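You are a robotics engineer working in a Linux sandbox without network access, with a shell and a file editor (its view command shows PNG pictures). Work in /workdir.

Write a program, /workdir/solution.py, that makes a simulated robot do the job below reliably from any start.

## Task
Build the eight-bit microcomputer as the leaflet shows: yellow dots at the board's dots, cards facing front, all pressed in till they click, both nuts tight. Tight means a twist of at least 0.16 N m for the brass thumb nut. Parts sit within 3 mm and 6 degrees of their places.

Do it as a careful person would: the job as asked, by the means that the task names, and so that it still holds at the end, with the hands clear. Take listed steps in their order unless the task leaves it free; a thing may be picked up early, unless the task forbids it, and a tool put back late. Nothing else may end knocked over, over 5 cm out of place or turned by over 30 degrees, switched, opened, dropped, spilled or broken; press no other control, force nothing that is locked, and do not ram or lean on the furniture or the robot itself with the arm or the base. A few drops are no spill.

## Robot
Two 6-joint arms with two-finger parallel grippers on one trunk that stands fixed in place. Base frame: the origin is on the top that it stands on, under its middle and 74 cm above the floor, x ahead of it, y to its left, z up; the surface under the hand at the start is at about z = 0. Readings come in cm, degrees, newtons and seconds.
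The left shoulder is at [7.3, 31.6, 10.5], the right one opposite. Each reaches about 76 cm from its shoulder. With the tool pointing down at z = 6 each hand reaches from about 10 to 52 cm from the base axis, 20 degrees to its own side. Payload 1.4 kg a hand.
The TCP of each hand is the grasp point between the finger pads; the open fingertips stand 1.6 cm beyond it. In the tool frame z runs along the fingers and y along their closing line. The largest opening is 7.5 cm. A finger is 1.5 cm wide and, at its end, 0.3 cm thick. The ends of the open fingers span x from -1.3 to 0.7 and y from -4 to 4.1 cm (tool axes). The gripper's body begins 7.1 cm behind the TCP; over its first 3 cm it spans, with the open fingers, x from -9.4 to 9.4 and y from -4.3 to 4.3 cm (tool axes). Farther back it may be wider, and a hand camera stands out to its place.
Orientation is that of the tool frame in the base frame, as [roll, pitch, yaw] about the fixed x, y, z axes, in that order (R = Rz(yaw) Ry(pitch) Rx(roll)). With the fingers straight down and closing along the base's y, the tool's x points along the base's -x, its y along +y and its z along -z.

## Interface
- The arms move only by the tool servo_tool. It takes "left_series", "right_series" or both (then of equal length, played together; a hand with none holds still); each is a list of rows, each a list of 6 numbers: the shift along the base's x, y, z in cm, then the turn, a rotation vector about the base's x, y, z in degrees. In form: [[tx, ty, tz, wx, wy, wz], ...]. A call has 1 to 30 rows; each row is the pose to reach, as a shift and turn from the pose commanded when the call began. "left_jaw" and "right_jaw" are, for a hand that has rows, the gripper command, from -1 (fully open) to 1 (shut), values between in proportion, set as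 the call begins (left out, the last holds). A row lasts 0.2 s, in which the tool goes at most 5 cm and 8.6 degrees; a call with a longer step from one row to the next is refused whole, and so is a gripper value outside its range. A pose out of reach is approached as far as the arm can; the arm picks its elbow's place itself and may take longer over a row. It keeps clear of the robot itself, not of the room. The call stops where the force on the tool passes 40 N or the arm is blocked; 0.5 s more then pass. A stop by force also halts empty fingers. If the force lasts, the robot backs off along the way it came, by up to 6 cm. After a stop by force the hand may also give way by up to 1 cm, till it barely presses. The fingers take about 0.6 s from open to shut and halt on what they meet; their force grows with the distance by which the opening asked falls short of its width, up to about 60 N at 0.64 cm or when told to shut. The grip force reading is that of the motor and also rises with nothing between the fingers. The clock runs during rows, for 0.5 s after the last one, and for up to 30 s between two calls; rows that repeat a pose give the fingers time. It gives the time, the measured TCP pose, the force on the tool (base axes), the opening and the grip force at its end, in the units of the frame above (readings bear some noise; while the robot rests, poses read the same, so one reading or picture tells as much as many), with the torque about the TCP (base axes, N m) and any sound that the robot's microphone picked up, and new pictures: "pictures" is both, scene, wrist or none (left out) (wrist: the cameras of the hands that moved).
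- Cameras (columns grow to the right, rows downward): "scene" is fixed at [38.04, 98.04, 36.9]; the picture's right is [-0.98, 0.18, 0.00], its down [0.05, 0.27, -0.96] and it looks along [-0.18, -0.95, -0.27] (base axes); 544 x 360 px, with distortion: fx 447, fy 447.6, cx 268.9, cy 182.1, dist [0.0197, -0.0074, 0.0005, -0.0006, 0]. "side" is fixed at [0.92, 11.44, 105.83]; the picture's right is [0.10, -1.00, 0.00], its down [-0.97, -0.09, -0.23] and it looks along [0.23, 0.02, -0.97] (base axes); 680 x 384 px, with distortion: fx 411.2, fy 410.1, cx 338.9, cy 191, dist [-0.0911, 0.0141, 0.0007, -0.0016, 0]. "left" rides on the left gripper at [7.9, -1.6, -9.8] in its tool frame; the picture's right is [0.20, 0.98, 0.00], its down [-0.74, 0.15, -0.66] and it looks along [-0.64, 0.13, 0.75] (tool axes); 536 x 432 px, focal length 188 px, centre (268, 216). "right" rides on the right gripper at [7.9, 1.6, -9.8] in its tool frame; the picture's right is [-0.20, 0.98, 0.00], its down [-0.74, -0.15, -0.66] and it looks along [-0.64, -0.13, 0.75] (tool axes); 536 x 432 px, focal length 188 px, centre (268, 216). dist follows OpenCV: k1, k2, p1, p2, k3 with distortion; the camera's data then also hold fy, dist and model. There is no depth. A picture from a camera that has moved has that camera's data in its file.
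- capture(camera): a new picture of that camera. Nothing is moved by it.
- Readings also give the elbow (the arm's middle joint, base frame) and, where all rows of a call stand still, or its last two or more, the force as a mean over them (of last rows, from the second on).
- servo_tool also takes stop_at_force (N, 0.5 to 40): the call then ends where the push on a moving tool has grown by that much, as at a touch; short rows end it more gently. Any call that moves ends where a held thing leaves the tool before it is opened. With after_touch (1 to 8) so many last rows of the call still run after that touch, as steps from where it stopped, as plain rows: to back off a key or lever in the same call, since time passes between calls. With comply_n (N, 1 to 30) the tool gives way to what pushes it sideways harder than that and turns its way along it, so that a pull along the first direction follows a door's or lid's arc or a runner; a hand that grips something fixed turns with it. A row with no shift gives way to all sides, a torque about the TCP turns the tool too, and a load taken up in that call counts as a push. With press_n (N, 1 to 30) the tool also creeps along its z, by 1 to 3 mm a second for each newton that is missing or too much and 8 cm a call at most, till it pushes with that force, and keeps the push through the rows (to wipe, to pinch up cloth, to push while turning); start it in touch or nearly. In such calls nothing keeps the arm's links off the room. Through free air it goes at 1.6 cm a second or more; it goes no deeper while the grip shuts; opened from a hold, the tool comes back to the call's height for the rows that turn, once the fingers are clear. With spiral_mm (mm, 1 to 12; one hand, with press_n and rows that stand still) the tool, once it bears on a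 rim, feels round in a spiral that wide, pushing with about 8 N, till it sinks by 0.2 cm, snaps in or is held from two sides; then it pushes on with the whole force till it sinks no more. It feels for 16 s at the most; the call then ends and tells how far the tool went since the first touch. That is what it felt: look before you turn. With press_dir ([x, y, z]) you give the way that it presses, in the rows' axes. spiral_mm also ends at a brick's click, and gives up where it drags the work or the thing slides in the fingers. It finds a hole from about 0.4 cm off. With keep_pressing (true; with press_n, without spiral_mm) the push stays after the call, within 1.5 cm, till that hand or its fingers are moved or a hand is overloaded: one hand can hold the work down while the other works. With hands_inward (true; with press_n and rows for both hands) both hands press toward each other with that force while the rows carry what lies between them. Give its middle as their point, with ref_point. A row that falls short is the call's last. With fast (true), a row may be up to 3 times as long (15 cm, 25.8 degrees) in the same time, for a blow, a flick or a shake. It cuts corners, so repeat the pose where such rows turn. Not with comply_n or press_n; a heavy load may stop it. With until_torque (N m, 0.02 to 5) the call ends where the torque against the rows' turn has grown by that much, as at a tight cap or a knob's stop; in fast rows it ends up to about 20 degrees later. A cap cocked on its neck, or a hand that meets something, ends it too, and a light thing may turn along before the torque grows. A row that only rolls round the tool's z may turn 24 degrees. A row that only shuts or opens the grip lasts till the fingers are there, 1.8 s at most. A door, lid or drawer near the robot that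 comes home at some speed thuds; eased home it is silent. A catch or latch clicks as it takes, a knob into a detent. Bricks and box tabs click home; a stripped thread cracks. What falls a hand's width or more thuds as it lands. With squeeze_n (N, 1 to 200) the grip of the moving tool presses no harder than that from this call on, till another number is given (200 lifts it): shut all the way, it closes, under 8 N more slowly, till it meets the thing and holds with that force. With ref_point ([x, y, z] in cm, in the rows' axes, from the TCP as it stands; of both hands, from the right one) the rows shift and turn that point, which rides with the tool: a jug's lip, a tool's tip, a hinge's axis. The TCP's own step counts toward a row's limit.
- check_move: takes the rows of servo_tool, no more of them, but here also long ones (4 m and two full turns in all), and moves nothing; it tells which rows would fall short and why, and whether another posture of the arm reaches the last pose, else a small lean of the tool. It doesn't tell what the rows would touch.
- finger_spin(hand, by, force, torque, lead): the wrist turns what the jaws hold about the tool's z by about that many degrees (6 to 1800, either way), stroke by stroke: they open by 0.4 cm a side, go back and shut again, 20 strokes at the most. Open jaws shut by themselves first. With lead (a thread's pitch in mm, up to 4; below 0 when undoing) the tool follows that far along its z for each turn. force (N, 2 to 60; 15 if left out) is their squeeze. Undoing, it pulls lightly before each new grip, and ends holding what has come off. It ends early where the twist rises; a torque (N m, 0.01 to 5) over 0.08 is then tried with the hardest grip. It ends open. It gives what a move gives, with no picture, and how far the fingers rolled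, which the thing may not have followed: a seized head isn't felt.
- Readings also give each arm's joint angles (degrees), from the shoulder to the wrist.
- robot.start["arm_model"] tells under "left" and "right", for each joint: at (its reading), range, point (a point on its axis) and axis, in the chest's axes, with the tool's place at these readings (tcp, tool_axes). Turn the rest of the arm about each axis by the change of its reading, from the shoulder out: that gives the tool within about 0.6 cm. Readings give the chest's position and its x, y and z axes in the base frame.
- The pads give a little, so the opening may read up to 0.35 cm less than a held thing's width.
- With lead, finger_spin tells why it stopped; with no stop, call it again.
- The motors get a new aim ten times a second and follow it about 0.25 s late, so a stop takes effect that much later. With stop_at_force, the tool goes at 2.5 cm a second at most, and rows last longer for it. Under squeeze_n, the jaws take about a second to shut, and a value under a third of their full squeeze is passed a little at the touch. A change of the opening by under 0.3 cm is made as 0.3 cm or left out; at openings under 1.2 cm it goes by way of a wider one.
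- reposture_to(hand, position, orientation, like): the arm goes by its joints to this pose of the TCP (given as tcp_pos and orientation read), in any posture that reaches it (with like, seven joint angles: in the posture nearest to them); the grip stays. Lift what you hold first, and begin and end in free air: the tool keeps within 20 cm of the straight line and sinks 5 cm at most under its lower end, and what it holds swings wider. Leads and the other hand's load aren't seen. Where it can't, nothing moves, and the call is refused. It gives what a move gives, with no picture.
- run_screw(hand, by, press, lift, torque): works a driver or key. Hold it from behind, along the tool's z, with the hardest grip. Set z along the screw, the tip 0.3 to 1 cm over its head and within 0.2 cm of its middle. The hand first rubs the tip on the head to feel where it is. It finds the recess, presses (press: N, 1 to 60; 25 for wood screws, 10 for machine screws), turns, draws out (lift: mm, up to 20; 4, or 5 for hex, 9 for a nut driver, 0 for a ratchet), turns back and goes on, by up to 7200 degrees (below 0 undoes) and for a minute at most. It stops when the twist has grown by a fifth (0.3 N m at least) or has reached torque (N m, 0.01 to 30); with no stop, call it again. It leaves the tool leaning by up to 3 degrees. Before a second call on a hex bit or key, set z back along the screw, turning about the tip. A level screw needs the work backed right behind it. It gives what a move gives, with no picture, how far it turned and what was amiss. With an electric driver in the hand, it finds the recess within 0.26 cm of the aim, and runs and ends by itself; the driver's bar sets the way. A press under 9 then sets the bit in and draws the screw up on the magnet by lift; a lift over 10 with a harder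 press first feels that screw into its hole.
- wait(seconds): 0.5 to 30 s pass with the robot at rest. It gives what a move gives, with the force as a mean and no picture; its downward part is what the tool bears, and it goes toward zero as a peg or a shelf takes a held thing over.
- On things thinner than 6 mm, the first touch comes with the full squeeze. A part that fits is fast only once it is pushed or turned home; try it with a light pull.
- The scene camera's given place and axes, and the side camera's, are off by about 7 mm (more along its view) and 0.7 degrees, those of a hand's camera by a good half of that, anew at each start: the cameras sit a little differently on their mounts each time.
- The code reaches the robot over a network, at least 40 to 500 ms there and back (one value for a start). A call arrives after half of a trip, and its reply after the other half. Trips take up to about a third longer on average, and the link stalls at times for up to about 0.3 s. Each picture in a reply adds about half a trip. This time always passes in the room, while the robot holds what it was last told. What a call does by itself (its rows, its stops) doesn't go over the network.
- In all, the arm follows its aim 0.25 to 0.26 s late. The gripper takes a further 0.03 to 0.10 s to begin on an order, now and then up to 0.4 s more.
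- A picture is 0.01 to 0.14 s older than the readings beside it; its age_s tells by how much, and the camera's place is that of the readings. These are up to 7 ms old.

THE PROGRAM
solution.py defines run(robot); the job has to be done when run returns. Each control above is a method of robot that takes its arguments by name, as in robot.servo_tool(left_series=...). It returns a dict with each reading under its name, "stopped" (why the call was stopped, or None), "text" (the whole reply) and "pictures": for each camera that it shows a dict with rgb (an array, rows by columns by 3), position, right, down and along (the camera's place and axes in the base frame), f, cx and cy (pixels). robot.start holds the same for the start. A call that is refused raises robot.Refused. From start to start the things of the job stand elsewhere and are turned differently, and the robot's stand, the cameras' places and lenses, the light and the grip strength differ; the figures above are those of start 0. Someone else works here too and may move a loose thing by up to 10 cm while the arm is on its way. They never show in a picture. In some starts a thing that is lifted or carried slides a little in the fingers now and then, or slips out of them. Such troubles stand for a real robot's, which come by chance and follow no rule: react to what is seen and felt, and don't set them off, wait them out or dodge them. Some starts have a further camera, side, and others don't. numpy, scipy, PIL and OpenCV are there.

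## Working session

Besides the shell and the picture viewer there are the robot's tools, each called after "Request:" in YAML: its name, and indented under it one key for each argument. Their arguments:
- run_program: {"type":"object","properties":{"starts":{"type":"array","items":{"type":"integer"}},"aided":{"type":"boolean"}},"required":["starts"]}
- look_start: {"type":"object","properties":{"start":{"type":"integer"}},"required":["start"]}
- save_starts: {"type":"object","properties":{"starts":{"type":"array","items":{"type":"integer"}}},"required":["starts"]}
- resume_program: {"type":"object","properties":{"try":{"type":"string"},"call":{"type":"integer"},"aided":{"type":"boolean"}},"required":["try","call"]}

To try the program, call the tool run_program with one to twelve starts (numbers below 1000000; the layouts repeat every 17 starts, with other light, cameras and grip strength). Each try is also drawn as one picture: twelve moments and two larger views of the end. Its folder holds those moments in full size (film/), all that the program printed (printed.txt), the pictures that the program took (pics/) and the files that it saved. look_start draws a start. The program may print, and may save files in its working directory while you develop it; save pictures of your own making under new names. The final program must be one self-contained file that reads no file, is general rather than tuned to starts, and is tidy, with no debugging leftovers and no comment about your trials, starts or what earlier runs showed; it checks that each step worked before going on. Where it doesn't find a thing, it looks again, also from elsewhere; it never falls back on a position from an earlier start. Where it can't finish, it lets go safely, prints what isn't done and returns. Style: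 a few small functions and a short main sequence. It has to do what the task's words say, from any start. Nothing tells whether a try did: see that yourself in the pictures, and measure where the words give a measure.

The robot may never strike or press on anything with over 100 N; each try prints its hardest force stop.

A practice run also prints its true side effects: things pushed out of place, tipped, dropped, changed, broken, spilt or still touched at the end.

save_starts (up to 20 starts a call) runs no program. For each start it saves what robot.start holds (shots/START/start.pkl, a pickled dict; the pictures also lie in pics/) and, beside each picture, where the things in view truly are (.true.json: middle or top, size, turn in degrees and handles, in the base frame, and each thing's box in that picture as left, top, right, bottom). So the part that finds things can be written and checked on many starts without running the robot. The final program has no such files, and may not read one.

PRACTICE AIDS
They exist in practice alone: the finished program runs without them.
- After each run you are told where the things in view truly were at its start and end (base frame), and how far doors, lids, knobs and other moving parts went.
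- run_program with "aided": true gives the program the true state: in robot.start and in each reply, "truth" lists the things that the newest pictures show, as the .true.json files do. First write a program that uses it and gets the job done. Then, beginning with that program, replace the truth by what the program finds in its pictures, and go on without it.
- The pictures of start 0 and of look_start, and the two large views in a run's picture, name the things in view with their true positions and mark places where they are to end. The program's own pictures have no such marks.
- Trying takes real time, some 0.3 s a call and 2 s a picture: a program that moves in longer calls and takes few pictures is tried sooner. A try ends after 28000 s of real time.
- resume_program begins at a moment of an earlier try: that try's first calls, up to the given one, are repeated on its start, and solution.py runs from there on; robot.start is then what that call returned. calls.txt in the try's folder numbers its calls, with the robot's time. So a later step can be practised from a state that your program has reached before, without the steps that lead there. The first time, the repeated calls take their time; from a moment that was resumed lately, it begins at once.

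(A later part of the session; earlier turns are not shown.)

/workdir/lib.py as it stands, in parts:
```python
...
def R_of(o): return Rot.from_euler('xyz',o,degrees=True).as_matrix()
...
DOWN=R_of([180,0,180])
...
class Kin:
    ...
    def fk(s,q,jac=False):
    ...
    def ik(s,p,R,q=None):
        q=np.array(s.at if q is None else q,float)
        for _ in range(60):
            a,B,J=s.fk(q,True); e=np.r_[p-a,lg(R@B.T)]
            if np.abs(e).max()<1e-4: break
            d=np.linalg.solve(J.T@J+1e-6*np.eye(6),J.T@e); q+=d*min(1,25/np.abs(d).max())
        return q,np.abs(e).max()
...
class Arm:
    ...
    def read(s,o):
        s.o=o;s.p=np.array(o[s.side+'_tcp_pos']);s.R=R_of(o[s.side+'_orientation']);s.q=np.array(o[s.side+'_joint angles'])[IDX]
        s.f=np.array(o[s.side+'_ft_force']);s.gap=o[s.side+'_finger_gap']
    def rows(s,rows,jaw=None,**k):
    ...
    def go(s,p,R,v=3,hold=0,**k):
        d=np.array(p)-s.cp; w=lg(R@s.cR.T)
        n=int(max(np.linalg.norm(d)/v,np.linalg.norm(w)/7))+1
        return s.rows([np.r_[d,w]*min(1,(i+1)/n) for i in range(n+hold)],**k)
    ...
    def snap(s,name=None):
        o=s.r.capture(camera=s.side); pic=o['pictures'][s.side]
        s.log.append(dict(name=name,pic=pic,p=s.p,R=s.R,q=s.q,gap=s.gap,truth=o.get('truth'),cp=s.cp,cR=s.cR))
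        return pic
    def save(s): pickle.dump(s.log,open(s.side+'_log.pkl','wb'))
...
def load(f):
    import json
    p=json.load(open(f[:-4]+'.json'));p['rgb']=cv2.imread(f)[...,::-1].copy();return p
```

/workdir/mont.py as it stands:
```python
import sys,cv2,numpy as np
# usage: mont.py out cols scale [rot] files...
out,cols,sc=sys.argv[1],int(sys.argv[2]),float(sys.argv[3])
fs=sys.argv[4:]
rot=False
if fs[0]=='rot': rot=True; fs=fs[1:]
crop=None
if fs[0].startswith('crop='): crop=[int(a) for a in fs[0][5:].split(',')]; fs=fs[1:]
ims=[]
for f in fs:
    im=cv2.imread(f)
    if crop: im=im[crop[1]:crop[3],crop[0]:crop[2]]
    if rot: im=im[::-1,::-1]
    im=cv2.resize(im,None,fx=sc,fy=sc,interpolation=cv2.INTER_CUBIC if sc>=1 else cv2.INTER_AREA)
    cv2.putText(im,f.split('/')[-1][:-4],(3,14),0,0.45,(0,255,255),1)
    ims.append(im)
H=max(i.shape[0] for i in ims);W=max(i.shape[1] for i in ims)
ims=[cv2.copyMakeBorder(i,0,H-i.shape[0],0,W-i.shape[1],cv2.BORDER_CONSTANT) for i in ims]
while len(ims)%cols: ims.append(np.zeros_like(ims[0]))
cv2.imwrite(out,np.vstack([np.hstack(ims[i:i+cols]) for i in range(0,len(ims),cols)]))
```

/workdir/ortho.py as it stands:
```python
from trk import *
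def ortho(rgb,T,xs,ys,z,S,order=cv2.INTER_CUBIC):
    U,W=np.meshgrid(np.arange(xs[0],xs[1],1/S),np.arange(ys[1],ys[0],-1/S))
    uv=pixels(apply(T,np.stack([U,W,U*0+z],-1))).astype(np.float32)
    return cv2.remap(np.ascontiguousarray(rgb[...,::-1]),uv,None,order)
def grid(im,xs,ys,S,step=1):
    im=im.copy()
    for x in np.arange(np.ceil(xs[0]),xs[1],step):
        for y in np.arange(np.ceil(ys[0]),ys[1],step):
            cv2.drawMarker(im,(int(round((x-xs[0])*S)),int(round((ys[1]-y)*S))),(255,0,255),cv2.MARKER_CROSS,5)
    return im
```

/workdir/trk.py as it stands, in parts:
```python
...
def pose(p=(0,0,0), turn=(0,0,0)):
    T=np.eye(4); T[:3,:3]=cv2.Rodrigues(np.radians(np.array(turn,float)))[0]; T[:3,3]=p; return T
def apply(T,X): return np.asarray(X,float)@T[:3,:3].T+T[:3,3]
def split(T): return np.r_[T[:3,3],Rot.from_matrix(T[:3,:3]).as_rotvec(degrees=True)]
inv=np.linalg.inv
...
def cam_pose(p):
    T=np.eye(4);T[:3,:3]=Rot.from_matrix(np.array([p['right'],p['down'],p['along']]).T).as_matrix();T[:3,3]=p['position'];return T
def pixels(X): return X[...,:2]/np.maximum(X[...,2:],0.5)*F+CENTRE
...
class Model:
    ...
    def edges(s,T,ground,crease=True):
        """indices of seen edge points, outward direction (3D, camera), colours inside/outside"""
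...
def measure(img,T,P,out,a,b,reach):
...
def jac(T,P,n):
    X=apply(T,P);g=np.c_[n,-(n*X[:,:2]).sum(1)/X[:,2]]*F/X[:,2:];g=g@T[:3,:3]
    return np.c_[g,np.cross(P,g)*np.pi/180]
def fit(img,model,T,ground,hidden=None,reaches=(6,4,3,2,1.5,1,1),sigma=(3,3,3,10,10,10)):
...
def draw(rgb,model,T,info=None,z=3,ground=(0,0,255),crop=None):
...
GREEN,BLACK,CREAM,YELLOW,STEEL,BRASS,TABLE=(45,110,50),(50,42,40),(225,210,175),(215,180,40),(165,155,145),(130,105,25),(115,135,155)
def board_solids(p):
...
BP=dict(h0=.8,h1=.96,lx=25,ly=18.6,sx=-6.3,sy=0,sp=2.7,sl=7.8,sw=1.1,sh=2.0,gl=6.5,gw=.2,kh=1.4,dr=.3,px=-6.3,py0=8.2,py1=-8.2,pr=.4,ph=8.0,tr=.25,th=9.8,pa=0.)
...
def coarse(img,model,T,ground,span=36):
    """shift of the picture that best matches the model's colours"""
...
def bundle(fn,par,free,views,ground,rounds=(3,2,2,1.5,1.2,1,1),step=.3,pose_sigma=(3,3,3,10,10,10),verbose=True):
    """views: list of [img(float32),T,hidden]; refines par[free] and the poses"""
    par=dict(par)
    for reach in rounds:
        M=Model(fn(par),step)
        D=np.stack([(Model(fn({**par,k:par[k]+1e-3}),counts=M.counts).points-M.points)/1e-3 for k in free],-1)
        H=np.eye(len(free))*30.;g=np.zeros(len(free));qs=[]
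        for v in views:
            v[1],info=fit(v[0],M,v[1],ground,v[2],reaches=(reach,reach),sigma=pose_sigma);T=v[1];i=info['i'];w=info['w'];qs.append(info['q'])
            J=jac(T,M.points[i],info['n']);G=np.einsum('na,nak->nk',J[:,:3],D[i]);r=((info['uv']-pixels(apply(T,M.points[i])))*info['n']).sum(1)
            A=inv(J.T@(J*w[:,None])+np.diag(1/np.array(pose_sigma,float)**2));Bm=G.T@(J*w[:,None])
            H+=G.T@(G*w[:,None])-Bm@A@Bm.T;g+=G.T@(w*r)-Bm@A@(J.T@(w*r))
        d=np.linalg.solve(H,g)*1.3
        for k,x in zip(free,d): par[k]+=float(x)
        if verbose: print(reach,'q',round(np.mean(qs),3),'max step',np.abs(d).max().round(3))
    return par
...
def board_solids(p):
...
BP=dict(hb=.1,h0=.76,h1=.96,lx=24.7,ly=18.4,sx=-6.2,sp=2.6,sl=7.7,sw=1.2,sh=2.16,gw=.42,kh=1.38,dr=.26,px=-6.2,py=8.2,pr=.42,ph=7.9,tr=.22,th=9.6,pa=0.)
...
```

View /workdir/v/a.png

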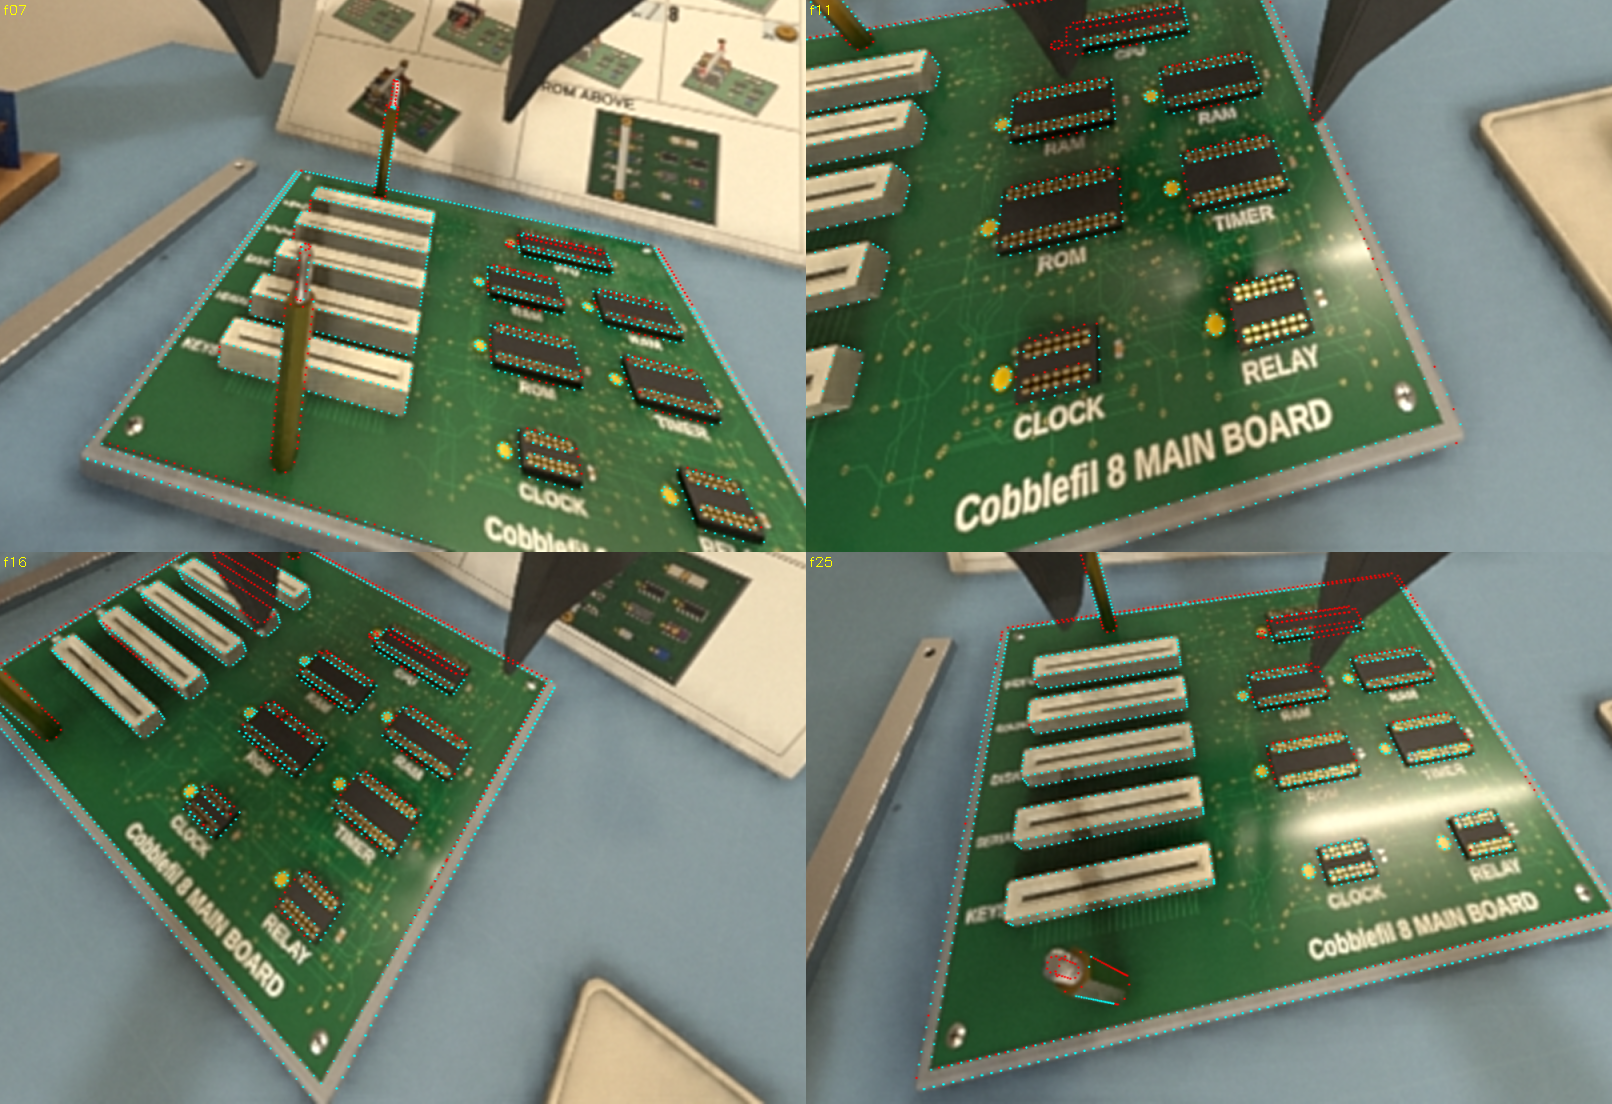

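```bash
cd /workdir; cat >> trk.py <<'EOF'
BP.update(y0=6.2,y1=2.2,y2=2.2,y3=-1.8,y4=-1.8,y5=-6,y6=-6,hb=.68,h0=.72,lx=24.55,ly=18.35,sl=7.65,sw=1.21,sh=2.17,gw=.38,ph=7.6,tr=.2,th=9.5,pa=-.52,w5=1.33,w6=1.57,dr=.255)
BP.update(d0=2.58,d1=.59,d2=6.39,d3=.59,d4=6.65,d5=1.45,d6=7.25)
EOF
cat > ba3.py <<'EOF'
from lib import *
from trk import *
par,V=pickle.load(open('ba_out2.pkl','rb'))
views=[[r.astype(np.float32),T,None] for r,T in V]
free=['lx','ly','sx','sl','sw','sh','kh','px','py','ph','y0','y1','y2','y3','y4','y5','y6','x0','x2','x4','x6','h0','d0','d1','d6']
par=bundle(board_solids,BP,free,views,TABLE,rounds=(2,1.5,1,1,1),verbose=False)
print({k:round(par[k],3) for k in free})
L=pickle.load(open('runs/005_start0/left_log.pkl','rb'))
M=Model(board_solids(BP));B=pose([38.1,14.7,0],[0,0,-89]);out=[]
for l in L[:102]:
    p=l['pic'];img=p['rgb'].astype(np.float32);T=pose([-.9,-.8,-.5],[-3.9,1.2,-.8]);T=inv(T)@inv(cam_pose(p))@B
    T=coarse(img,M,T,TABLE)
    T,info=fit(img,M,T,TABLE,reaches=(8,6,4,4,3,3,2,2,1.5,1,1))
    l=dict(l,T=T,qual=info['q'],C=cam_pose(p));del l['pic'];out.append(l)
pickle.dump(out,open('sweep.pkl','wb'))
print([round(l['qual'],2) for l in out])
EOF
python3 ba3.py; cat > an1.py <<'EOF'
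from lib import *
from trk import *
L=pickle.load(open('sweep.pkl','rb'));st=pickle.load(open('shots/0/start.pkl','rb'));K=Kin(st,'left')
B=pose([38.1,14.7,0],[0,0,-89])
def TT(p,R):T=np.eye(4);T[:3,:3]=R;T[:3,3]=p;return T
X=inv(TT(L[0]['p'],L[0]['R']))@L[0]['C'];print(split(X))
for l in L[:84]:
    j,qc=l['name'];qr,_=K.ik(l['p'],l['R'],l['q'])
    Tt=B@inv(l['T'])@inv(X);qt,_=K.ik(Tt[:3,3],Tt[:3,:3],qr)
    J=K.fk(qr,True)[2];tau=(J[:3].T*180/np.pi/100)@l['f']+J[3:].T@np.array(l['tq'])
    print(j,'c%6.2f'%(qc[j]-L[3+14*j]['name'][1][j]),'r-c',qr-qc,'t-r',qt-qr,'tau %.2f'%tau[j])
EOF
python3 an1.py
```

```text
{'lx': 24.626, 'ly': 18.386, 'sx': -6.228, 'sl': 7.663, 'sw': 1.218, 'sh': 2.184, 'kh': 1.397, 'px': -6.243, 'py': 8.228, 'ph': 7.626, 'y0': 6.22, 'y1': 2.208, 'y2': 2.212, 'y3': -1.797, 'y4': -1.791, 'y5': -6.002, 'y6': -5.997, 'x0': 5.816, 'x2': 8.824, 'x4': 8.822, 'x6': 8.825, 'h0': 0.706, 'd0': 2.654, 'd1': 0.594, 'd6': 7.264}
[np.float64(0.59), np.float64(0.58), np.float64(0.57), np.float64(0.57), np.float64(0.58), np.float64(0.6), np.float64(0.6), np.float64(0.6), np.float64(0.59), np.float64(0.59), np.float64(0.58), np.float64(0.57), np.float64(0.58), np.float64(0.56), np.float64(0.55), np.float64(0.55), np.float64(0.55), np.float64(0.57), np.float64(0.58), np.float64(0.57), np.float64(0.58), np.float64(0.58), np.float64(0.57), np.float64(0.58), np.float64(0.58), np.float64(0.57), np.float64(0.56), np.float64(0.56), np.float64(0.54), np.float64(0.54), np.float64(0.54), np.float64(0.55), np.float64(0.56), np.float64(0.57), np.float64(0.57), np.float64(0.57), np.float64(0.57), np.float64(0.58), np.float64(0.57), np.float64(0.55), np.float64(0.55), np.float64(0.56), np.float64(0.58), np.float64(0.59), np.float64(0.58), np.float64(0.57), np.float64(0.57), np.float64(0.55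), np.float64(0.53), np.float64(0.54), np.float64(0.55), np.float64(0.57), np.float64(0.58), np.float64(0.58), np.float64(0.6), np.float64(0.57), np.float64(0.59), np.float64(0.59), np.float64(0.58), np.float64(0.58), np.float64(0.57), np.float64(0.56), np.float64(0.54), np.float64(0.54), np.float64(0.56), np.float64(0.57), np.float64(0.58), np.float64(0.58), np.float64(0.59), np.float64(0.58), np.float64(0.55), np.float64(0.56), np.float64(0.57), np.float64(0.58), np.float64(0.59), np.float64(0.59), np.float64(0.59), np.float64(0.59), np.float64(0.59), np.float64(0.59), np.float64(0.57), np.float64(0.56), np.float64(0.55), np.float64(0.58), np.float64(0.51), np.float64(0.48), np.float64(0.5), np.float64(0.45), np.float64(0.5), np.float64(0.55), np.float64(0.6), np.float64(0.54), np.float64(0.47), np.float64(0.53), np.float64(0.51), np.float64(0.55), np.float64(0.52), np.float64(0.59), np.float64(0.61), np.float64(0.62), np.float64(0.64), np.float64(0.57)]
[  7.85  -1.58  -9.82 -34.37 -28.03  74.69]
0 c  2.50 r-c [ 0.09  0.24 -2.72  2.22 -0.24 -0.11] t-r [ 2.13 -2.69  4.13 -4.59  2.07  3.34] tau 0.03
0 c  1.50 r-c [ 0.78  0.23 -2.54  1.95 -0.22 -0.12] t-r [ 2.44 -2.65  4.07 -4.58  2.04  3.35] tau 0.22
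0 c  0.75 r-c [ 0.59  0.28 -2.56  1.92 -0.22 -0.06] t-r [ 2.38 -2.68  4.06 -4.51  2.    3.27] tau 0.26
0 c  0.00 r-c [ 0.52  0.49 -2.67  2.01 -0.27 -0.08] t-r [ 2.41 -2.7   4.13 -4.59  2.1   3.33] tau 0.36
0 c -0.75 r-c [ 0.79  0.58 -2.77  2.05 -0.17 -0.06] t-r [ 2.37 -2.74  4.18 -4.58  2.01  3.32] tau 0.44
0 c -1.50 r-c [ 0.75  0.5  -2.49  1.75 -0.15 -0.05] t-r [ 2.33 -2.64  4.02 -4.5   2.01  3.31] tau 0.16
0 c -2.50 r-c [ 0.52  0.65 -2.64  1.85 -0.17 -0.08] t-r [ 2.33 -2.69  4.05 -4.5   2.04  3.35] tau 0.27
0 c -1.50 r-c [-0.13  0.55 -2.09  1.62 -0.12 -0.03] t-r [ 1.99 -2.59  3.97 -4.48  2.01  3.32] tau -0.17
0 c -0.75 r-c [-0.26  0.59 -2.12  1.6  -0.12 -0.11] t-r [ 2.02 -2.64  4.04 -4.47  2.04  3.39] tau -0.01
0 c  0.00 r-c [-0.22  0.55 -2.07  1.62 -0.02 -0.12] t-r [ 2.04 -2.63  4.05 -4.52  1.96  3.36] tau 0.00
0 c  0.75 r-c [-0.36  0.45 -1.94  1.56 -0.12 -0.11] t-r [ 2.05 -2.53  3.94 -4.48  2.07  3.36] tau -0.52
0 c  1.50 r-c [-0.2   0.54 -1.97  1.63 -0.05 -0.1 ] t-r [ 2.05 -2.64  4.04 -4.59  2.    3.34] tau -0.15
0 c  2.50 r-c [-0.22  0.49 -1.9   1.6  -0.05 -0.12] t-r [ 2.04 -2.62  4.02 -4.6   2.02  3.36] tau 0.12
0 c  0.00 r-c [ 0.28  0.56 -2.    1.61 -0.15 -0.12] t-r [ 2.38 -2.59  4.02 -4.54  2.14  3.39] tau 0.24
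1 c  3.50 r-c [ 0.28  0.7  -2.21  1.82 -0.03 -0.05] t-r [ 2.34 -2.51  4.01 -4.65  1.99  3.31] tau -0.22
1 c  2.10 r-c [ 0.27  1.94 -2.    1.58  0.02 -0.05] t-r [ 2.33 -2.34  3.81 -4.48  1.95  3.32] tau -0.32
1 c  1.05 r-c [ 0.26  2.93 -1.97  1.6   0.02 -0.07] t-r [ 2.33 -2.32  3.81 -4.53  1.95  3.32] tau -0.15
1 c  0.00 r-c [ 0.23  2.67 -1.92  1.51 -0.05 -0.08] t-r [ 2.35 -2.34  3.82 -4.46  2.03  3.35] tau -0.45
1 c -1.05 r-c [ 0.2   2.22 -1.61  1.45 -0.05 -0.11] t-r [ 2.38 -2.4   3.84 -4.44  2.04  3.37] tau -0.40
1 c -2.10 r-c [ 0.22  2.86 -1.66  1.5  -0.05 -0.08] t-r [ 2.34 -2.48  3.98 -4.54  2.05  3.34] tau 0.05
1 c -3.50 r-c [ 0.16  2.93 -1.51  1.33 -0.12 -0.14] t-r [ 2.41 -2.54  3.91 -4.42  2.15  3.42] tau 0.14
1 c -2.10 r-c [ 0.23  1.58 -1.58  1.37 -0.02 -0.07] t-r [ 2.32 -2.61  3.99 -4.48  2.05  3.33] tau -0.46
1 c -1.05 r-c [ 0.18  0.52 -1.39  1.1  -0.   -0.12] t-r [ 2.37 -2.61  3.99 -4.46  2.04  3.4 ] tau -0.81
1 c  0.00 r-c [ 0.15 -0.47 -1.15  1.09 -0.07 -0.15] t-r [ 2.39 -2.63  3.98 -4.49  2.11  3.42] tau -1.05
1 c  1.05 r-c [ 0.21  0.15 -1.2   1.14  0.02 -0.09] t-r [ 2.3  -2.55  3.94 -4.49  1.99  3.36] tau 0.14
1 c  2.10 r-c [ 0.17 -0.02 -1.24  1.22  0.   -0.14] t-r [ 2.33 -2.51  3.88 -4.52  2.    3.41] tau -0.11
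1 c  3.50 r-c [ 0.19 -0.12 -1.18  1.22  0.07 -0.03] t-r [ 2.3  -2.4   3.77 -4.49  1.94  3.3 ] tau 0.31
1 c  0.00 r-c [ 0.13  2.6  -1.26  1.23 -0.03 -0.08] t-r [ 2.35 -2.39  3.88 -4.52  2.02  3.34] tau -0.10
2 c  3.00 r-c [ 0.21  2.33 -1.87  1.11  0.09 -0.03] t-r [ 2.26 -2.23  3.56 -4.44  1.91  3.28] tau -1.87
2 c  1.80 r-c [ 0.19  2.26 -0.63  1.01  0.02 -0.05] t-r [ 2.28 -2.18  3.52 -4.34  1.98  3.3 ] tau -1.24
2 c  0.90 r-c [ 0.25  2.4  -0.57  1.2   0.04 -0.08] t-r [ 2.21 -2.33  3.78 -4.52  1.96  3.33] tau 0.93
2 c  0.00 r-c [ 0.12  2.36 -0.39  1.11 -0.05 -0.1 ] t-r [ 2.34 -2.35  3.81 -4.46  2.07  3.35] tau 1.04
2 c -0.90 r-c [ 0.16  2.41 -0.5   1.14 -0.03 -0.05] t-r [ 2.3  -2.4   3.88 -4.47  2.05  3.31] tau 0.57
2 c -1.80 r-c [ 0.16  2.47 -0.87  1.22 -0.05 -0.04] t-r [ 2.3  -2.5   4.03 -4.56  2.1   3.32] tau 0.69
2 c -3.00 r-c [ 0.16  2.45 -0.38  1.22 -0.07 -0.04] t-r [ 2.31 -2.55  4.15 -4.61  2.15  3.32] tau 0.59
2 c -1.80 r-c [ 0.19  2.29 -1.35  1.05 -0.05 -0.11] t-r [ 2.27 -2.39  3.88 -4.43  2.12  3.39] tau -0.49
2 c -0.90 r-c [ 0.13  2.27 -1.72  1.05 -0.07 -0.07] t-r [ 2.32 -2.36  3.81 -4.4   2.14  3.35] tau -1.78
2 c  0.00 r-c [ 0.22  2.29 -2.44  1.19  0.05 -0.08] t-r [ 2.22 -2.42  3.88 -4.54  2.01  3.34] tau -2.12
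2 c  0.90 r-c [ 0.15  2.26 -2.13  1.13 -0.02 -0.16] t-r [ 2.28 -2.38  3.8  -4.47  2.07  3.42] tau -1.61
2 c  1.80 r-c [ 0.17  2.15 -1.87  1.12  0.03 -0.15] t-r [ 2.27 -2.29  3.68 -4.47  2.01  3.41] tau -1.69
2 c  3.00 r-c [ 0.13  2.15 -2.45  1.23  0.05 -0.11] t-r [ 2.31 -2.27  3.64 -4.55  1.98  3.36] tau -1.69
2 c  0.00 r-c [ 0.23  2.24 -0.71  1.26  0.02 -0.09] t-r [ 2.2  -2.39  3.88 -4.56  2.01  3.34] tau 1.08
3 c  6.00 r-c [ 0.18  2.25 -1.03  0.64  0.09 -0.15] t-r [ 2.25 -2.32  3.71 -4.76  1.93  3.42] tau 0.16
3 c  3.60 r-c [ 0.15  2.25 -1.46  2.23  0.09 -0.14] t-r [ 2.27 -2.33  3.73 -4.46  1.91  3.4 ] tau 0.76
3 c  1.80 r-c [ 0.15  2.21 -1.51  2.26  0.04 -0.1 ] t-r [ 2.27 -2.36  3.74 -4.39  1.98  3.36] tau 0.54
3 c  0.00 r-c [ 0.21  2.2  -1.61  2.1   0.05 -0.11] t-r [ 2.21 -2.39  3.86 -4.49  2.    3.37] tau -0.48
3 c -1.80 r-c [ 0.25  2.14 -1.54  2.15  0.07 -0.05] t-r [ 2.18 -2.38  3.84 -4.42  2.02  3.33] tau -0.15
3 c -3.60 r-c [ 0.23  2.19 -1.65  2.13  0.03  0.03] t-r [ 2.2  -2.49  4.   -4.49  2.09  3.25] tau -0.42
3 c -6.00 r-c [ 0.28  2.21 -1.68  2.17  0.   -0.04] t-r [ 2.15 -2.58  4.12 -4.49  2.13  3.29] tau -0.33
3 c -3.60 r-c [ 0.1   2.13 -1.58  0.77 -0.04 -0.01] t-r [ 2.33 -2.5   3.98 -4.51  2.18  3.27] tau -0.81
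3 c -1.80 r-c [ 0.15  2.13 -1.55  0.4   0.   -0.05] t-r [ 2.27 -2.45  3.87 -4.48  2.13  3.33] tau -1.11
3 c  0.00 r-c [ 0.1   2.11 -1.59  0.72 -0.   -0.1 ] t-r [ 2.3  -2.4   3.85 -4.54  2.1   3.37] tau -0.43
3 c  1.80 r-c [ 0.18  2.11 -1.65  0.65  0.09 -0.04] t-r [ 2.22 -2.41  3.89 -4.65  1.98  3.31] tau -0.90
3 c  3.60 r-c [ 0.1   2.21 -1.75  1.01  0.07 -0.15] t-r [ 2.3  -2.48  3.91 -4.63  1.97  3.41] tau -0.00
3 c  6.00 r-c [ 0.1   2.2  -1.78  1.24  0.14 -0.12] t-r [ 2.29 -2.44  3.86 -4.79  1.9   3.38] tau 0.27
3 c  0.00 r-c [ 0.15  2.11 -1.69  2.15 -0.03 -0.07] t-r [ 2.25 -2.45  3.89 -4.52  2.11  3.33] tau -0.17
4 c  6.00 r-c [ 0.14  2.12 -1.74  1.95 -0.4  -0.09] t-r [ 2.32 -2.42  3.97 -4.44  2.01  3.42] tau -0.02
4 c  3.60 r-c [ 0.07  2.08 -1.69  1.92  1.08 -0.08] t-r [ 2.37 -2.39  3.89 -4.4   2.18  3.4 ] tau -0.15
4 c  1.80 r-c [ 0.16  2.07 -1.73  1.93  1.45 -0.02] t-r [ 2.25 -2.4   3.9  -4.42  1.98  3.32] tau 0.07
4 c  0.00 r-c [ 0.1   2.   -1.72  1.88  1.21 -0.1 ] t-r [ 2.3  -2.38  3.9  -4.48  2.19  3.38] tau 0.12
4 c -1.80 r-c [ 0.17  1.97 -1.65  1.62  1.32 -0.13] t-r [ 2.2  -2.38  3.82 -4.42  2.2   3.4 ] tau 0.16
4 c -3.60 r-c [ 0.16  2.02 -1.79  1.78  1.35 -0.14] t-r [ 2.2  -2.45  3.92 -4.56  2.23  3.39] tau 0.11
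4 c -6.00 r-c [ 0.16  2.   -1.7   1.49  1.22 -0.11] t-r [ 2.17 -2.46  3.82 -4.49  2.28  3.34] tau 0.12
4 c -3.60 r-c [ 0.18  1.98 -1.69  1.51 -0.35 -0.11] t-r [ 2.16 -2.47  3.85 -4.53  2.03  3.34] tau -0.12
4 c -1.80 r-c [ 0.17  1.95 -1.66  1.48 -0.19 -0.04] t-r [ 2.19 -2.41  3.8  -4.48  2.    3.29] tau -0.01
4 c  0.00 r-c [ 0.11  2.03 -1.77  1.49 -0.44 -0.1 ] t-r [ 2.27 -2.5   3.94 -4.52  1.97  3.37] tau -0.02
4 c  1.80 r-c [ 0.15  1.93 -1.63  1.31 -0.35 -0.05] t-r [ 2.24 -2.38  3.79 -4.32  1.94  3.33] tau -0.01
4 c  3.60 r-c [ 0.13  1.96 -1.72  1.45 -0.52 -0.05] t-r [ 2.28 -2.42  3.91 -4.5   1.97  3.36] tau -0.04
4 c  6.00 r-c [ 0.1   1.77 -1.39  1.16 -0.61 -0.14] t-r [ 2.34 -2.22  3.66 -4.23  2.    3.47] tau -0.04
4 c  0.00 r-c [ 0.2   1.88 -1.42  1.36  1.09 -0.1 ] t-r [ 2.19 -2.38  3.81 -4.41  2.28  3.38] tau 0.08
5 c  7.00 r-c [ 0.12  1.97 -1.62  1.58  0.89 -0.89] t-r [ 2.24 -2.32  3.71 -4.5   2.33  3.35] tau -0.07
5 c  4.20 r-c [ 0.13  1.97 -1.65  1.59  0.92  0.82] t-r [ 2.23 -2.34  3.75 -4.51  2.24  3.41] tau 0.08
5 c  2.10 r-c [ 0.06  1.88 -1.53  1.48  0.9   0.66] t-r [ 2.31 -2.35  3.77 -4.5   2.27  3.36] tau 0.10
5 c  0.00 r-c [ 0.06  1.89 -1.55  1.43  0.87  0.66] t-r [ 2.31 -2.41  3.83 -4.44  2.27  3.43] tau 0.08
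5 c -2.10 r-c [ 0.08  1.9  -1.67  1.52  0.93  0.77] t-r [ 2.3  -2.49  4.04 -4.56  2.18  3.41] tau 0.09
5 c -4.20 r-c [ 0.11  1.96 -1.73  1.56  0.89  0.6 ] t-r [ 2.28 -2.62  4.19 -4.64  2.22  3.45] tau 0.08
5 c -7.00 r-c [ 0.07  1.87 -1.62  1.49  0.88  0.57] t-r [ 2.32 -2.6   4.18 -4.6   2.22  3.44] tau 0.05
5 c -4.20 r-c [ 0.07  1.86 -1.59  1.5   0.93 -0.93] t-r [ 2.31 -2.58  4.09 -4.59  2.15  3.42] tau -0.01
5 c -2.10 r-c [ 0.05  1.86 -1.62  1.47  0.88 -0.75] t-r [ 2.32 -2.53  4.02 -4.55  2.21  3.41] tau -0.05
5 c  0.00 r-c [ 0.14  1.83 -1.61  1.45  0.94 -0.76] t-r [ 2.22 -2.44  3.88 -4.48  2.16  3.34] tau -0.03
5 c  2.10 r-c [ 0.01  1.68 -1.41  1.3   0.81 -0.69] t-r [ 2.33 -2.26  3.62 -4.33  2.29  3.35] tau -0.01
5 c  4.20 r-c [ 0.09  1.79 -1.6   1.43  0.85 -0.81] t-r [ 2.24 -2.32  3.71 -4.43  2.26  3.35] tau -0.06
5 c  7.00 r-c [ 0.16  1.76 -1.56  1.42  0.89 -0.44] t-r [ 2.15 -2.21  3.5  -4.31  2.2   3.29] tau 0.01
5 c  0.00 r-c [ 0.01  1.73 -1.55  1.39  0.83  0.61] t-r [ 2.32 -2.32  3.75 -4.39  2.24  3.36] tau 0.09
```

```bash
cd /workdir
python3 - <<'EOF'
from lib import *
L=pickle.load(open('runs/005_start0/left_log.pkl','rb'))
ims=[cv2.resize((255*(L[k]['pic']['rgb'][80:400,100:440,::-1]/255.)**.6).astype(np.uint8)[::-1,::-1],None,fx=1.7,fy=1.7,interpolation=cv2.INTER_CUBIC) for k in (102,103,104,105,107,111)]
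cv2.imwrite('v/a.png',np.vstack([np.hstack(ims[:3]),np.hstack(ims[3:])]))
EOF
```

```text
(no output)
```

View /workdir/v/a.png

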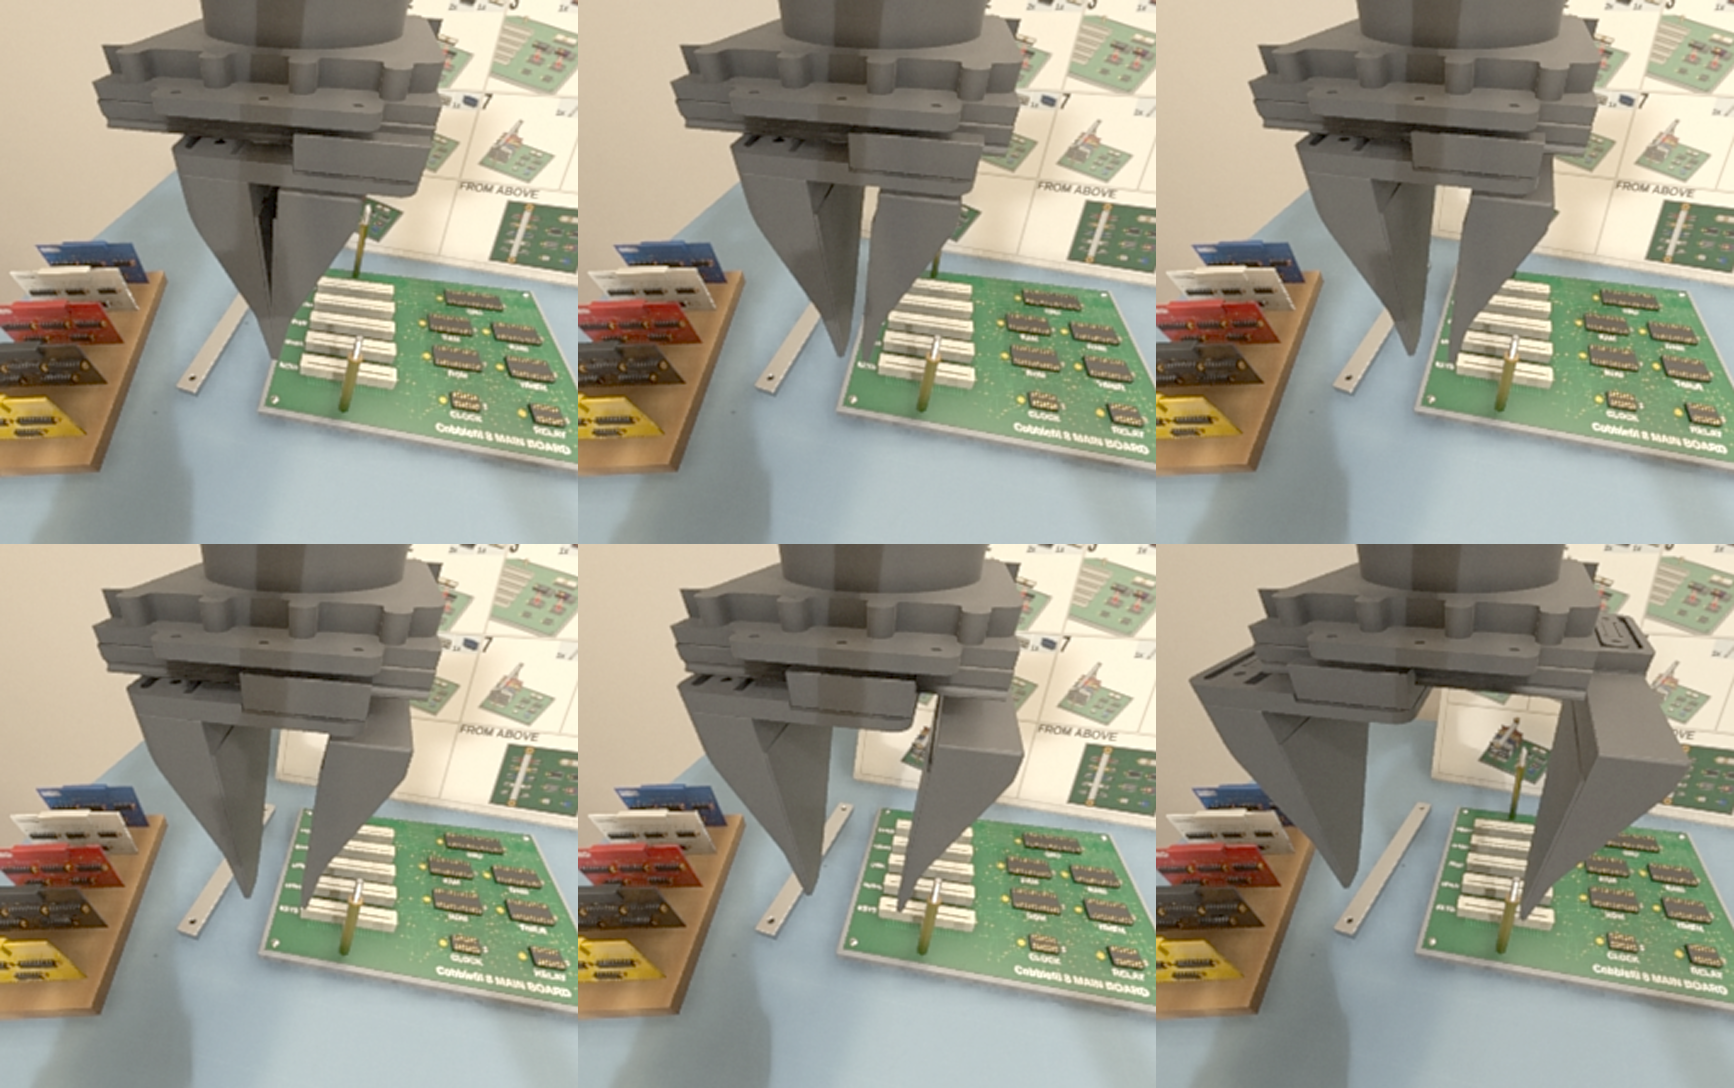

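```bash
cd /workdir; cat > solution.py <<'EOF'
import sys; sys.path.insert(0,'/workdir')
from lib import *
def run(robot):
    L=Arm(robot,'left');R=Arm(robot,'right')
    L.go([24,40,14],DOWN);L.go([22,22,15],DOWN)
    L.go([24,6,14],DOWN,jaw=.6)
    R.go([30,-20,14],Rz(90)@Ry(-20)@DOWN)
    R.go([26,-9,20],Rz(90)@Ry(-60)@DOWN,jaw=-1);R.snap();L.snap()
    R.go([24,-8,21],Rz(90)@Ry(-85)@DOWN);R.snap()
    L.go([24,6,14],Rz(-90)@DOWN);R.snap();L.snap()
    L.go([24,6,14],Rz(-135)@DOWN);R.snap();L.snap()
    R.go([24,-22,14],DOWN)
    for j in (1,.8,.6,.2,-.4,-1):
        R.go(R.cp,R.cR,hold=4,jaw=j);R.snap((10,j))
    L.save();R.save()
EOF
```

```text
(no output)
```

Request:
run_program:
  starts: [0]

```text
start 0: the program ran to its end; ended at 41 s after 28 calls; force stops 0; side effects: none; picture: runs/006_start0/film.png
truly, at the start (base frame, cm): green main board middle [38.1, 14.7, 4.9], turned -89.0 degrees; hold-down bar middle [38.1, 32.6, 0.5], turned -96.0 degrees; white processor chip middle [29.2, -10.0, 0.8], turned -89.0 degrees; black memory chip middle [19.8, -17.1, 0.8], turned -89.0 degrees; black memory chip middle [24.4, -9.8, 0.8], turned -89.0 degrees; grey window chip middle [14.8, -10.0, 0.8], turned -89.0 degrees; purple timer chip middle [24.6, -17.0, 0.8], turned -89.0 degrees; silver clock module middle [29.4, -17.4, 0.9], turned -89.0 degrees; blue relay middle [15.0, -17.2, 1.3], turned -89.0 degrees; red circuit card middle [30.4, 45.1, 3.9], turned -75.0 degrees; yellow circuit card middle [22.3, 42.9, 3.9], turned -75.0 degrees; blue circuit card middle [38.5, 47.3, 3.9], turned -75.0 degrees; white circuit card middle [34.5, 46.2, 3.9], turned -75.0 degrees; black circuit card middle [26.4, 44.0, 3.9], turned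 -75.0 degrees; brass thumb nut middle [34.2, -16.5, 1.1], turned -89.0 degrees; brass thumb nut middle [34.0, -9.3, 1.1], turned -89.0 degrees
truly, at the end (base frame, cm): green main board middle [38.1, 14.7, 4.9], turned -89.0 degrees; hold-down bar middle [38.1, 32.6, 0.5], turned -96.0 degrees; white processor chip middle [29.2, -10.0, 0.8], turned -89.0 degrees; black memory chip middle [19.8, -17.1, 0.8], turned -89.0 degrees; black memory chip middle [24.4, -9.8, 0.8], turned -89.0 degrees; grey window chip middle [14.8, -10.0, 0.8], turned -89.0 degrees; purple timer chip middle [24.6, -17.0, 0.8], turned -89.0 degrees; silver clock module middle [29.4, -17.4, 0.9], turned -89.0 degrees; blue relay middle [15.0, -17.2, 1.3], turned -89.0 degrees; red circuit card middle [30.4, 45.1, 3.9], turned -75.0 degrees; yellow circuit card middle [22.3, 42.9, 3.9], turned -75.0 degrees; blue circuit card middle [38.5, 47.3, 3.9], turned -75.0 degrees; white circuit card middle [34.5, 46.2, 3.9], turned -75.0 degrees; black circuit card middle [26.4, 44.0, 3.9], turned -75.0 degrees; brass thumb nut middle [34.2, -16.5, 1.1], turned -89.0 degrees; brass thumb nut middle [34.0, -9.3, 1.1], turned -89.0 degrees
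```

```bash
cd /workdir; python3 - <<'EOF'
from lib import *
L=pickle.load(open('runs/006_start0/right_log.pkl','rb'))
ims=[cv2.resize((255*(L[k]['pic']['rgb'][0:300,100:440,::-1]/255.)**.7).astype(np.uint8)[::-1,::-1],None,fx=2,fy=2,interpolation=cv2.INTER_CUBIC) for k in (0,1,2,3)]
cv2.imwrite('v/a.png',np.vstack([np.hstack(ims[:2]),np.hstack(ims[2:])]))
EOF
```

```text
(no output)
```

View /workdir/v/a.png

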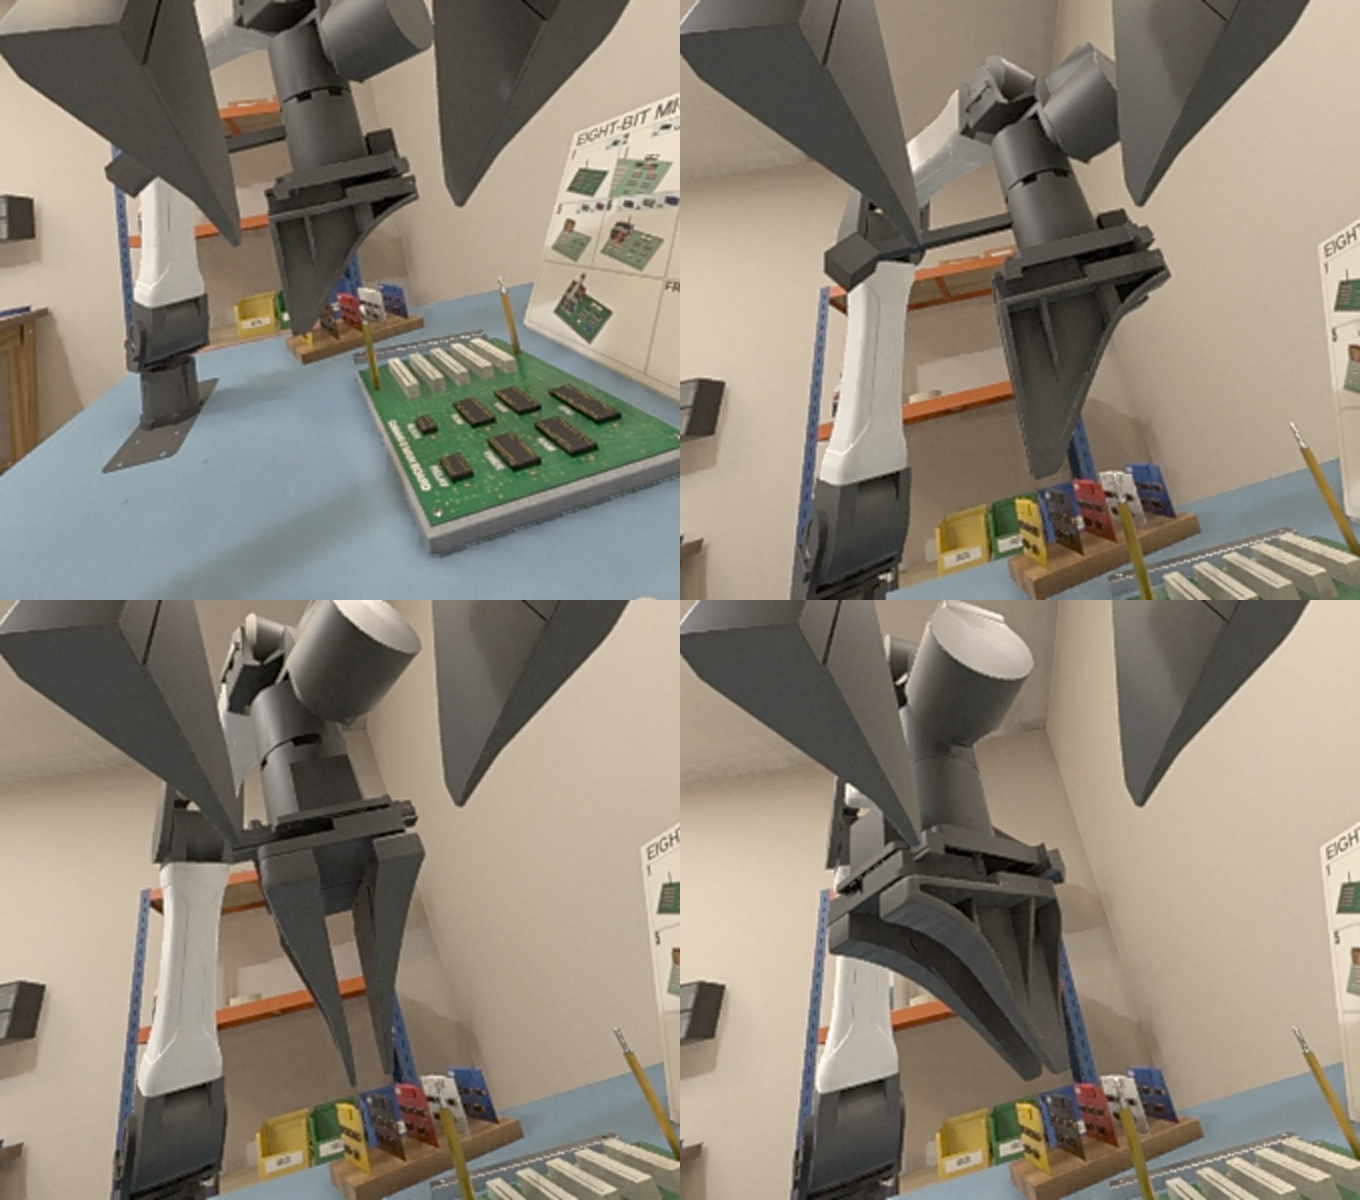

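```bash
cd /workdir; cat > fing.py <<'EOF'
from lib import *
from trk import *
DARK=(55,52,50)
def finger_solids(p,gap):
    S=[]
    for s in(1,-1):
        ring=lambda x0,x1,y0,y1,y2,z:np.array([[x0,s*(gap/2+y0),z],[x1,s*(gap/2+y0),z],[x1,s*(gap/2+y1),z],[x0,s*(gap/2+y1),z]])[::s]
        S.append((ring(p['bx0'],p['bx1'],p['by0'],p['by1'],0,-3),ring(p['tx0'],p['tx1'],p['ty0'],p['ty1'],0,p['tz']),DARK))
    return S
FP=dict(bx0=-2.8,bx1=.7,by0=0,by1=1.5,tx0=-.6,tx1=.4,ty0=0,ty1=.2,tz=1.6)
def TT(p,R):T=np.eye(4);T[:3,:3]=R;T[:3,3]=p;return T
if __name__=='__main__':
    groups=[]
    for i in range(17):
        st=pickle.load(open(f'shots/{i}/start.pkl','rb'))
        for side in('left','right'):
            p=st['pictures'][side];T=inv(cam_pose(p))@TT(st[side+'_tcp_pos'],R_of(st[side+'_orientation']))
            if i<2: print(side,split(inv(T)))
            g=dict(T0=T,T=T,ims=[(p['rgb'].astype(np.float32),st[side+'_finger_gap'])])
            if i==0:
                Lg=pickle.load(open('runs/005_start0/left_log.pkl','rb'))[103:] if side=='left' else pickle.load(open('runs/006_start0/right_log.pkl','rb'))[5:]
                g['ims']+=[(l['pic']['rgb'].astype(np.float32),l['gap']) for l in Lg]
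            groups.append(g)
    par=dict(FP);free=list(par);W=np.diag(1/np.array([.25]*3+[.25]*3)**2)*3
    for reach in(8,8,6,6,4,4,3,3,2,2,1.5,1.5,1,1):
        H=np.eye(len(free))*5.;gg=np.zeros(len(free));qs=[]
        for g in groups:
            for rep in range(3):
                Js,Gs,rs,ws=[],[],[],[]
                for img,gap in g['ims']:
                    M=Model(finger_solids(par,gap),.15);T=g['T']
                    i,out,a,b=M.edges(T,(130,130,130),crease=False);k=M.points[i,2]>-2.9;i,out,a,b=i[k],out[k],a[k],b[k];P=M.points[i]
                    uv,n,w=measure(img,T,P,out,a,b,reach);r=((uv-pixels(apply(T,P)))*n).sum(1);w=w/(1+(r/(.45*reach))**2)**2
                    Jl=jac(T,P,n);Jc=jac(np.eye(4),apply(T,P),n)
                    if rep==2:
                        D=np.stack([(Model(finger_solids({**par,k:par[k]+1e-3},gap),counts=M.counts).points-M.points)[i]/1e-3 for k in free],-1)
                        Gs.append(np.einsum('na,nak->nk',Jl[:,:3],D))
                    Js.append(Jc);rs.append(r);ws.append(w)
                J=np.vstack(Js);r=np.concatenate(rs);w=np.concatenate(ws);e=split(g['T']@inv(g['T0']))
                A=inv(J.T@(J*w[:,None])+W);b=J.T@(w*r)-W@e
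                if rep<2: d=A@b;g['T']=pose(d[:3],d[3:])@g['T']
            G=np.vstack(Gs);Bm=G.T@(J*w[:,None]);H+=G.T@(G*w[:,None])-Bm@A@Bm.T;gg+=G.T@(w*r)-Bm@A@b;qs.append(w.mean())
        d=np.linalg.solve(H,gg)
        for k,x in zip(free,d):par[k]+=float(x)
    print(np.mean(qs),{k:round(v,3) for k,v in par.items()})
    E=np.array([split(g['T']@inv(g['T0'])) for g in groups]);print(E.mean(0),E.std(0),np.abs(E).max(0),E[:2]);print(np.round(qs,2))
    for n,(k,j) in enumerate([(0,2),(1,5),(4,0),(9,0),(14,0),(23,0)]):
        img,gap=groups[k]['ims'][j];cv2.imwrite(f'v/f{n:02d}.png',draw(img.astype(np.uint8),Model(finger_solids(par,gap),.15),groups[k]['T'],z=4,crop=(170,150,370,270)))
EOF
python3 fing.py; python3 mont.py v/a.png 2 1 v/f0[0-5].png
```

```text
left [  7.79  -1.63  -9.82 -34.37 -28.    74.68]
right [  7.9    1.64  -9.78 -29.56 -36.28  96.8 ]
left [  7.95  -1.62  -9.87 -34.37 -27.93  74.66]
right [  7.82   1.56  -9.78 -29.61 -36.17  96.77]
0.4891061880931384 {'bx0': -4.504, 'bx1': 0.613, 'by0': 0.176, 'by1': 1.308, 'tx0': -0.557, 'tx1': 0.709, 'ty0': -0.022, 'ty1': 0.196, 'tz': 1.476}
[-0.02 -0.    0.02  0.   -0.01  0.  ] [0.27 0.19 0.35 0.05 0.07 0.03] [0.52 0.35 0.61 0.11 0.14 0.07] [[ 0.52 -0.07  0.33  0.07  0.14  0.07]
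 [-0.18 -0.15 -0.61  0.03 -0.09  0.03]]
[0.47 0.51 0.53 0.55 0.54 0.53 0.56 0.55 0.47 0.4  0.54 0.54 0.44 0.58 0.48 0.52 0.46 0.56 0.61 0.58 0.47 0.45 0.52 0.41 0.46 0.58 0.14 0.21 0.51 0.51 0.41 0.56 0.47 0.54]
```

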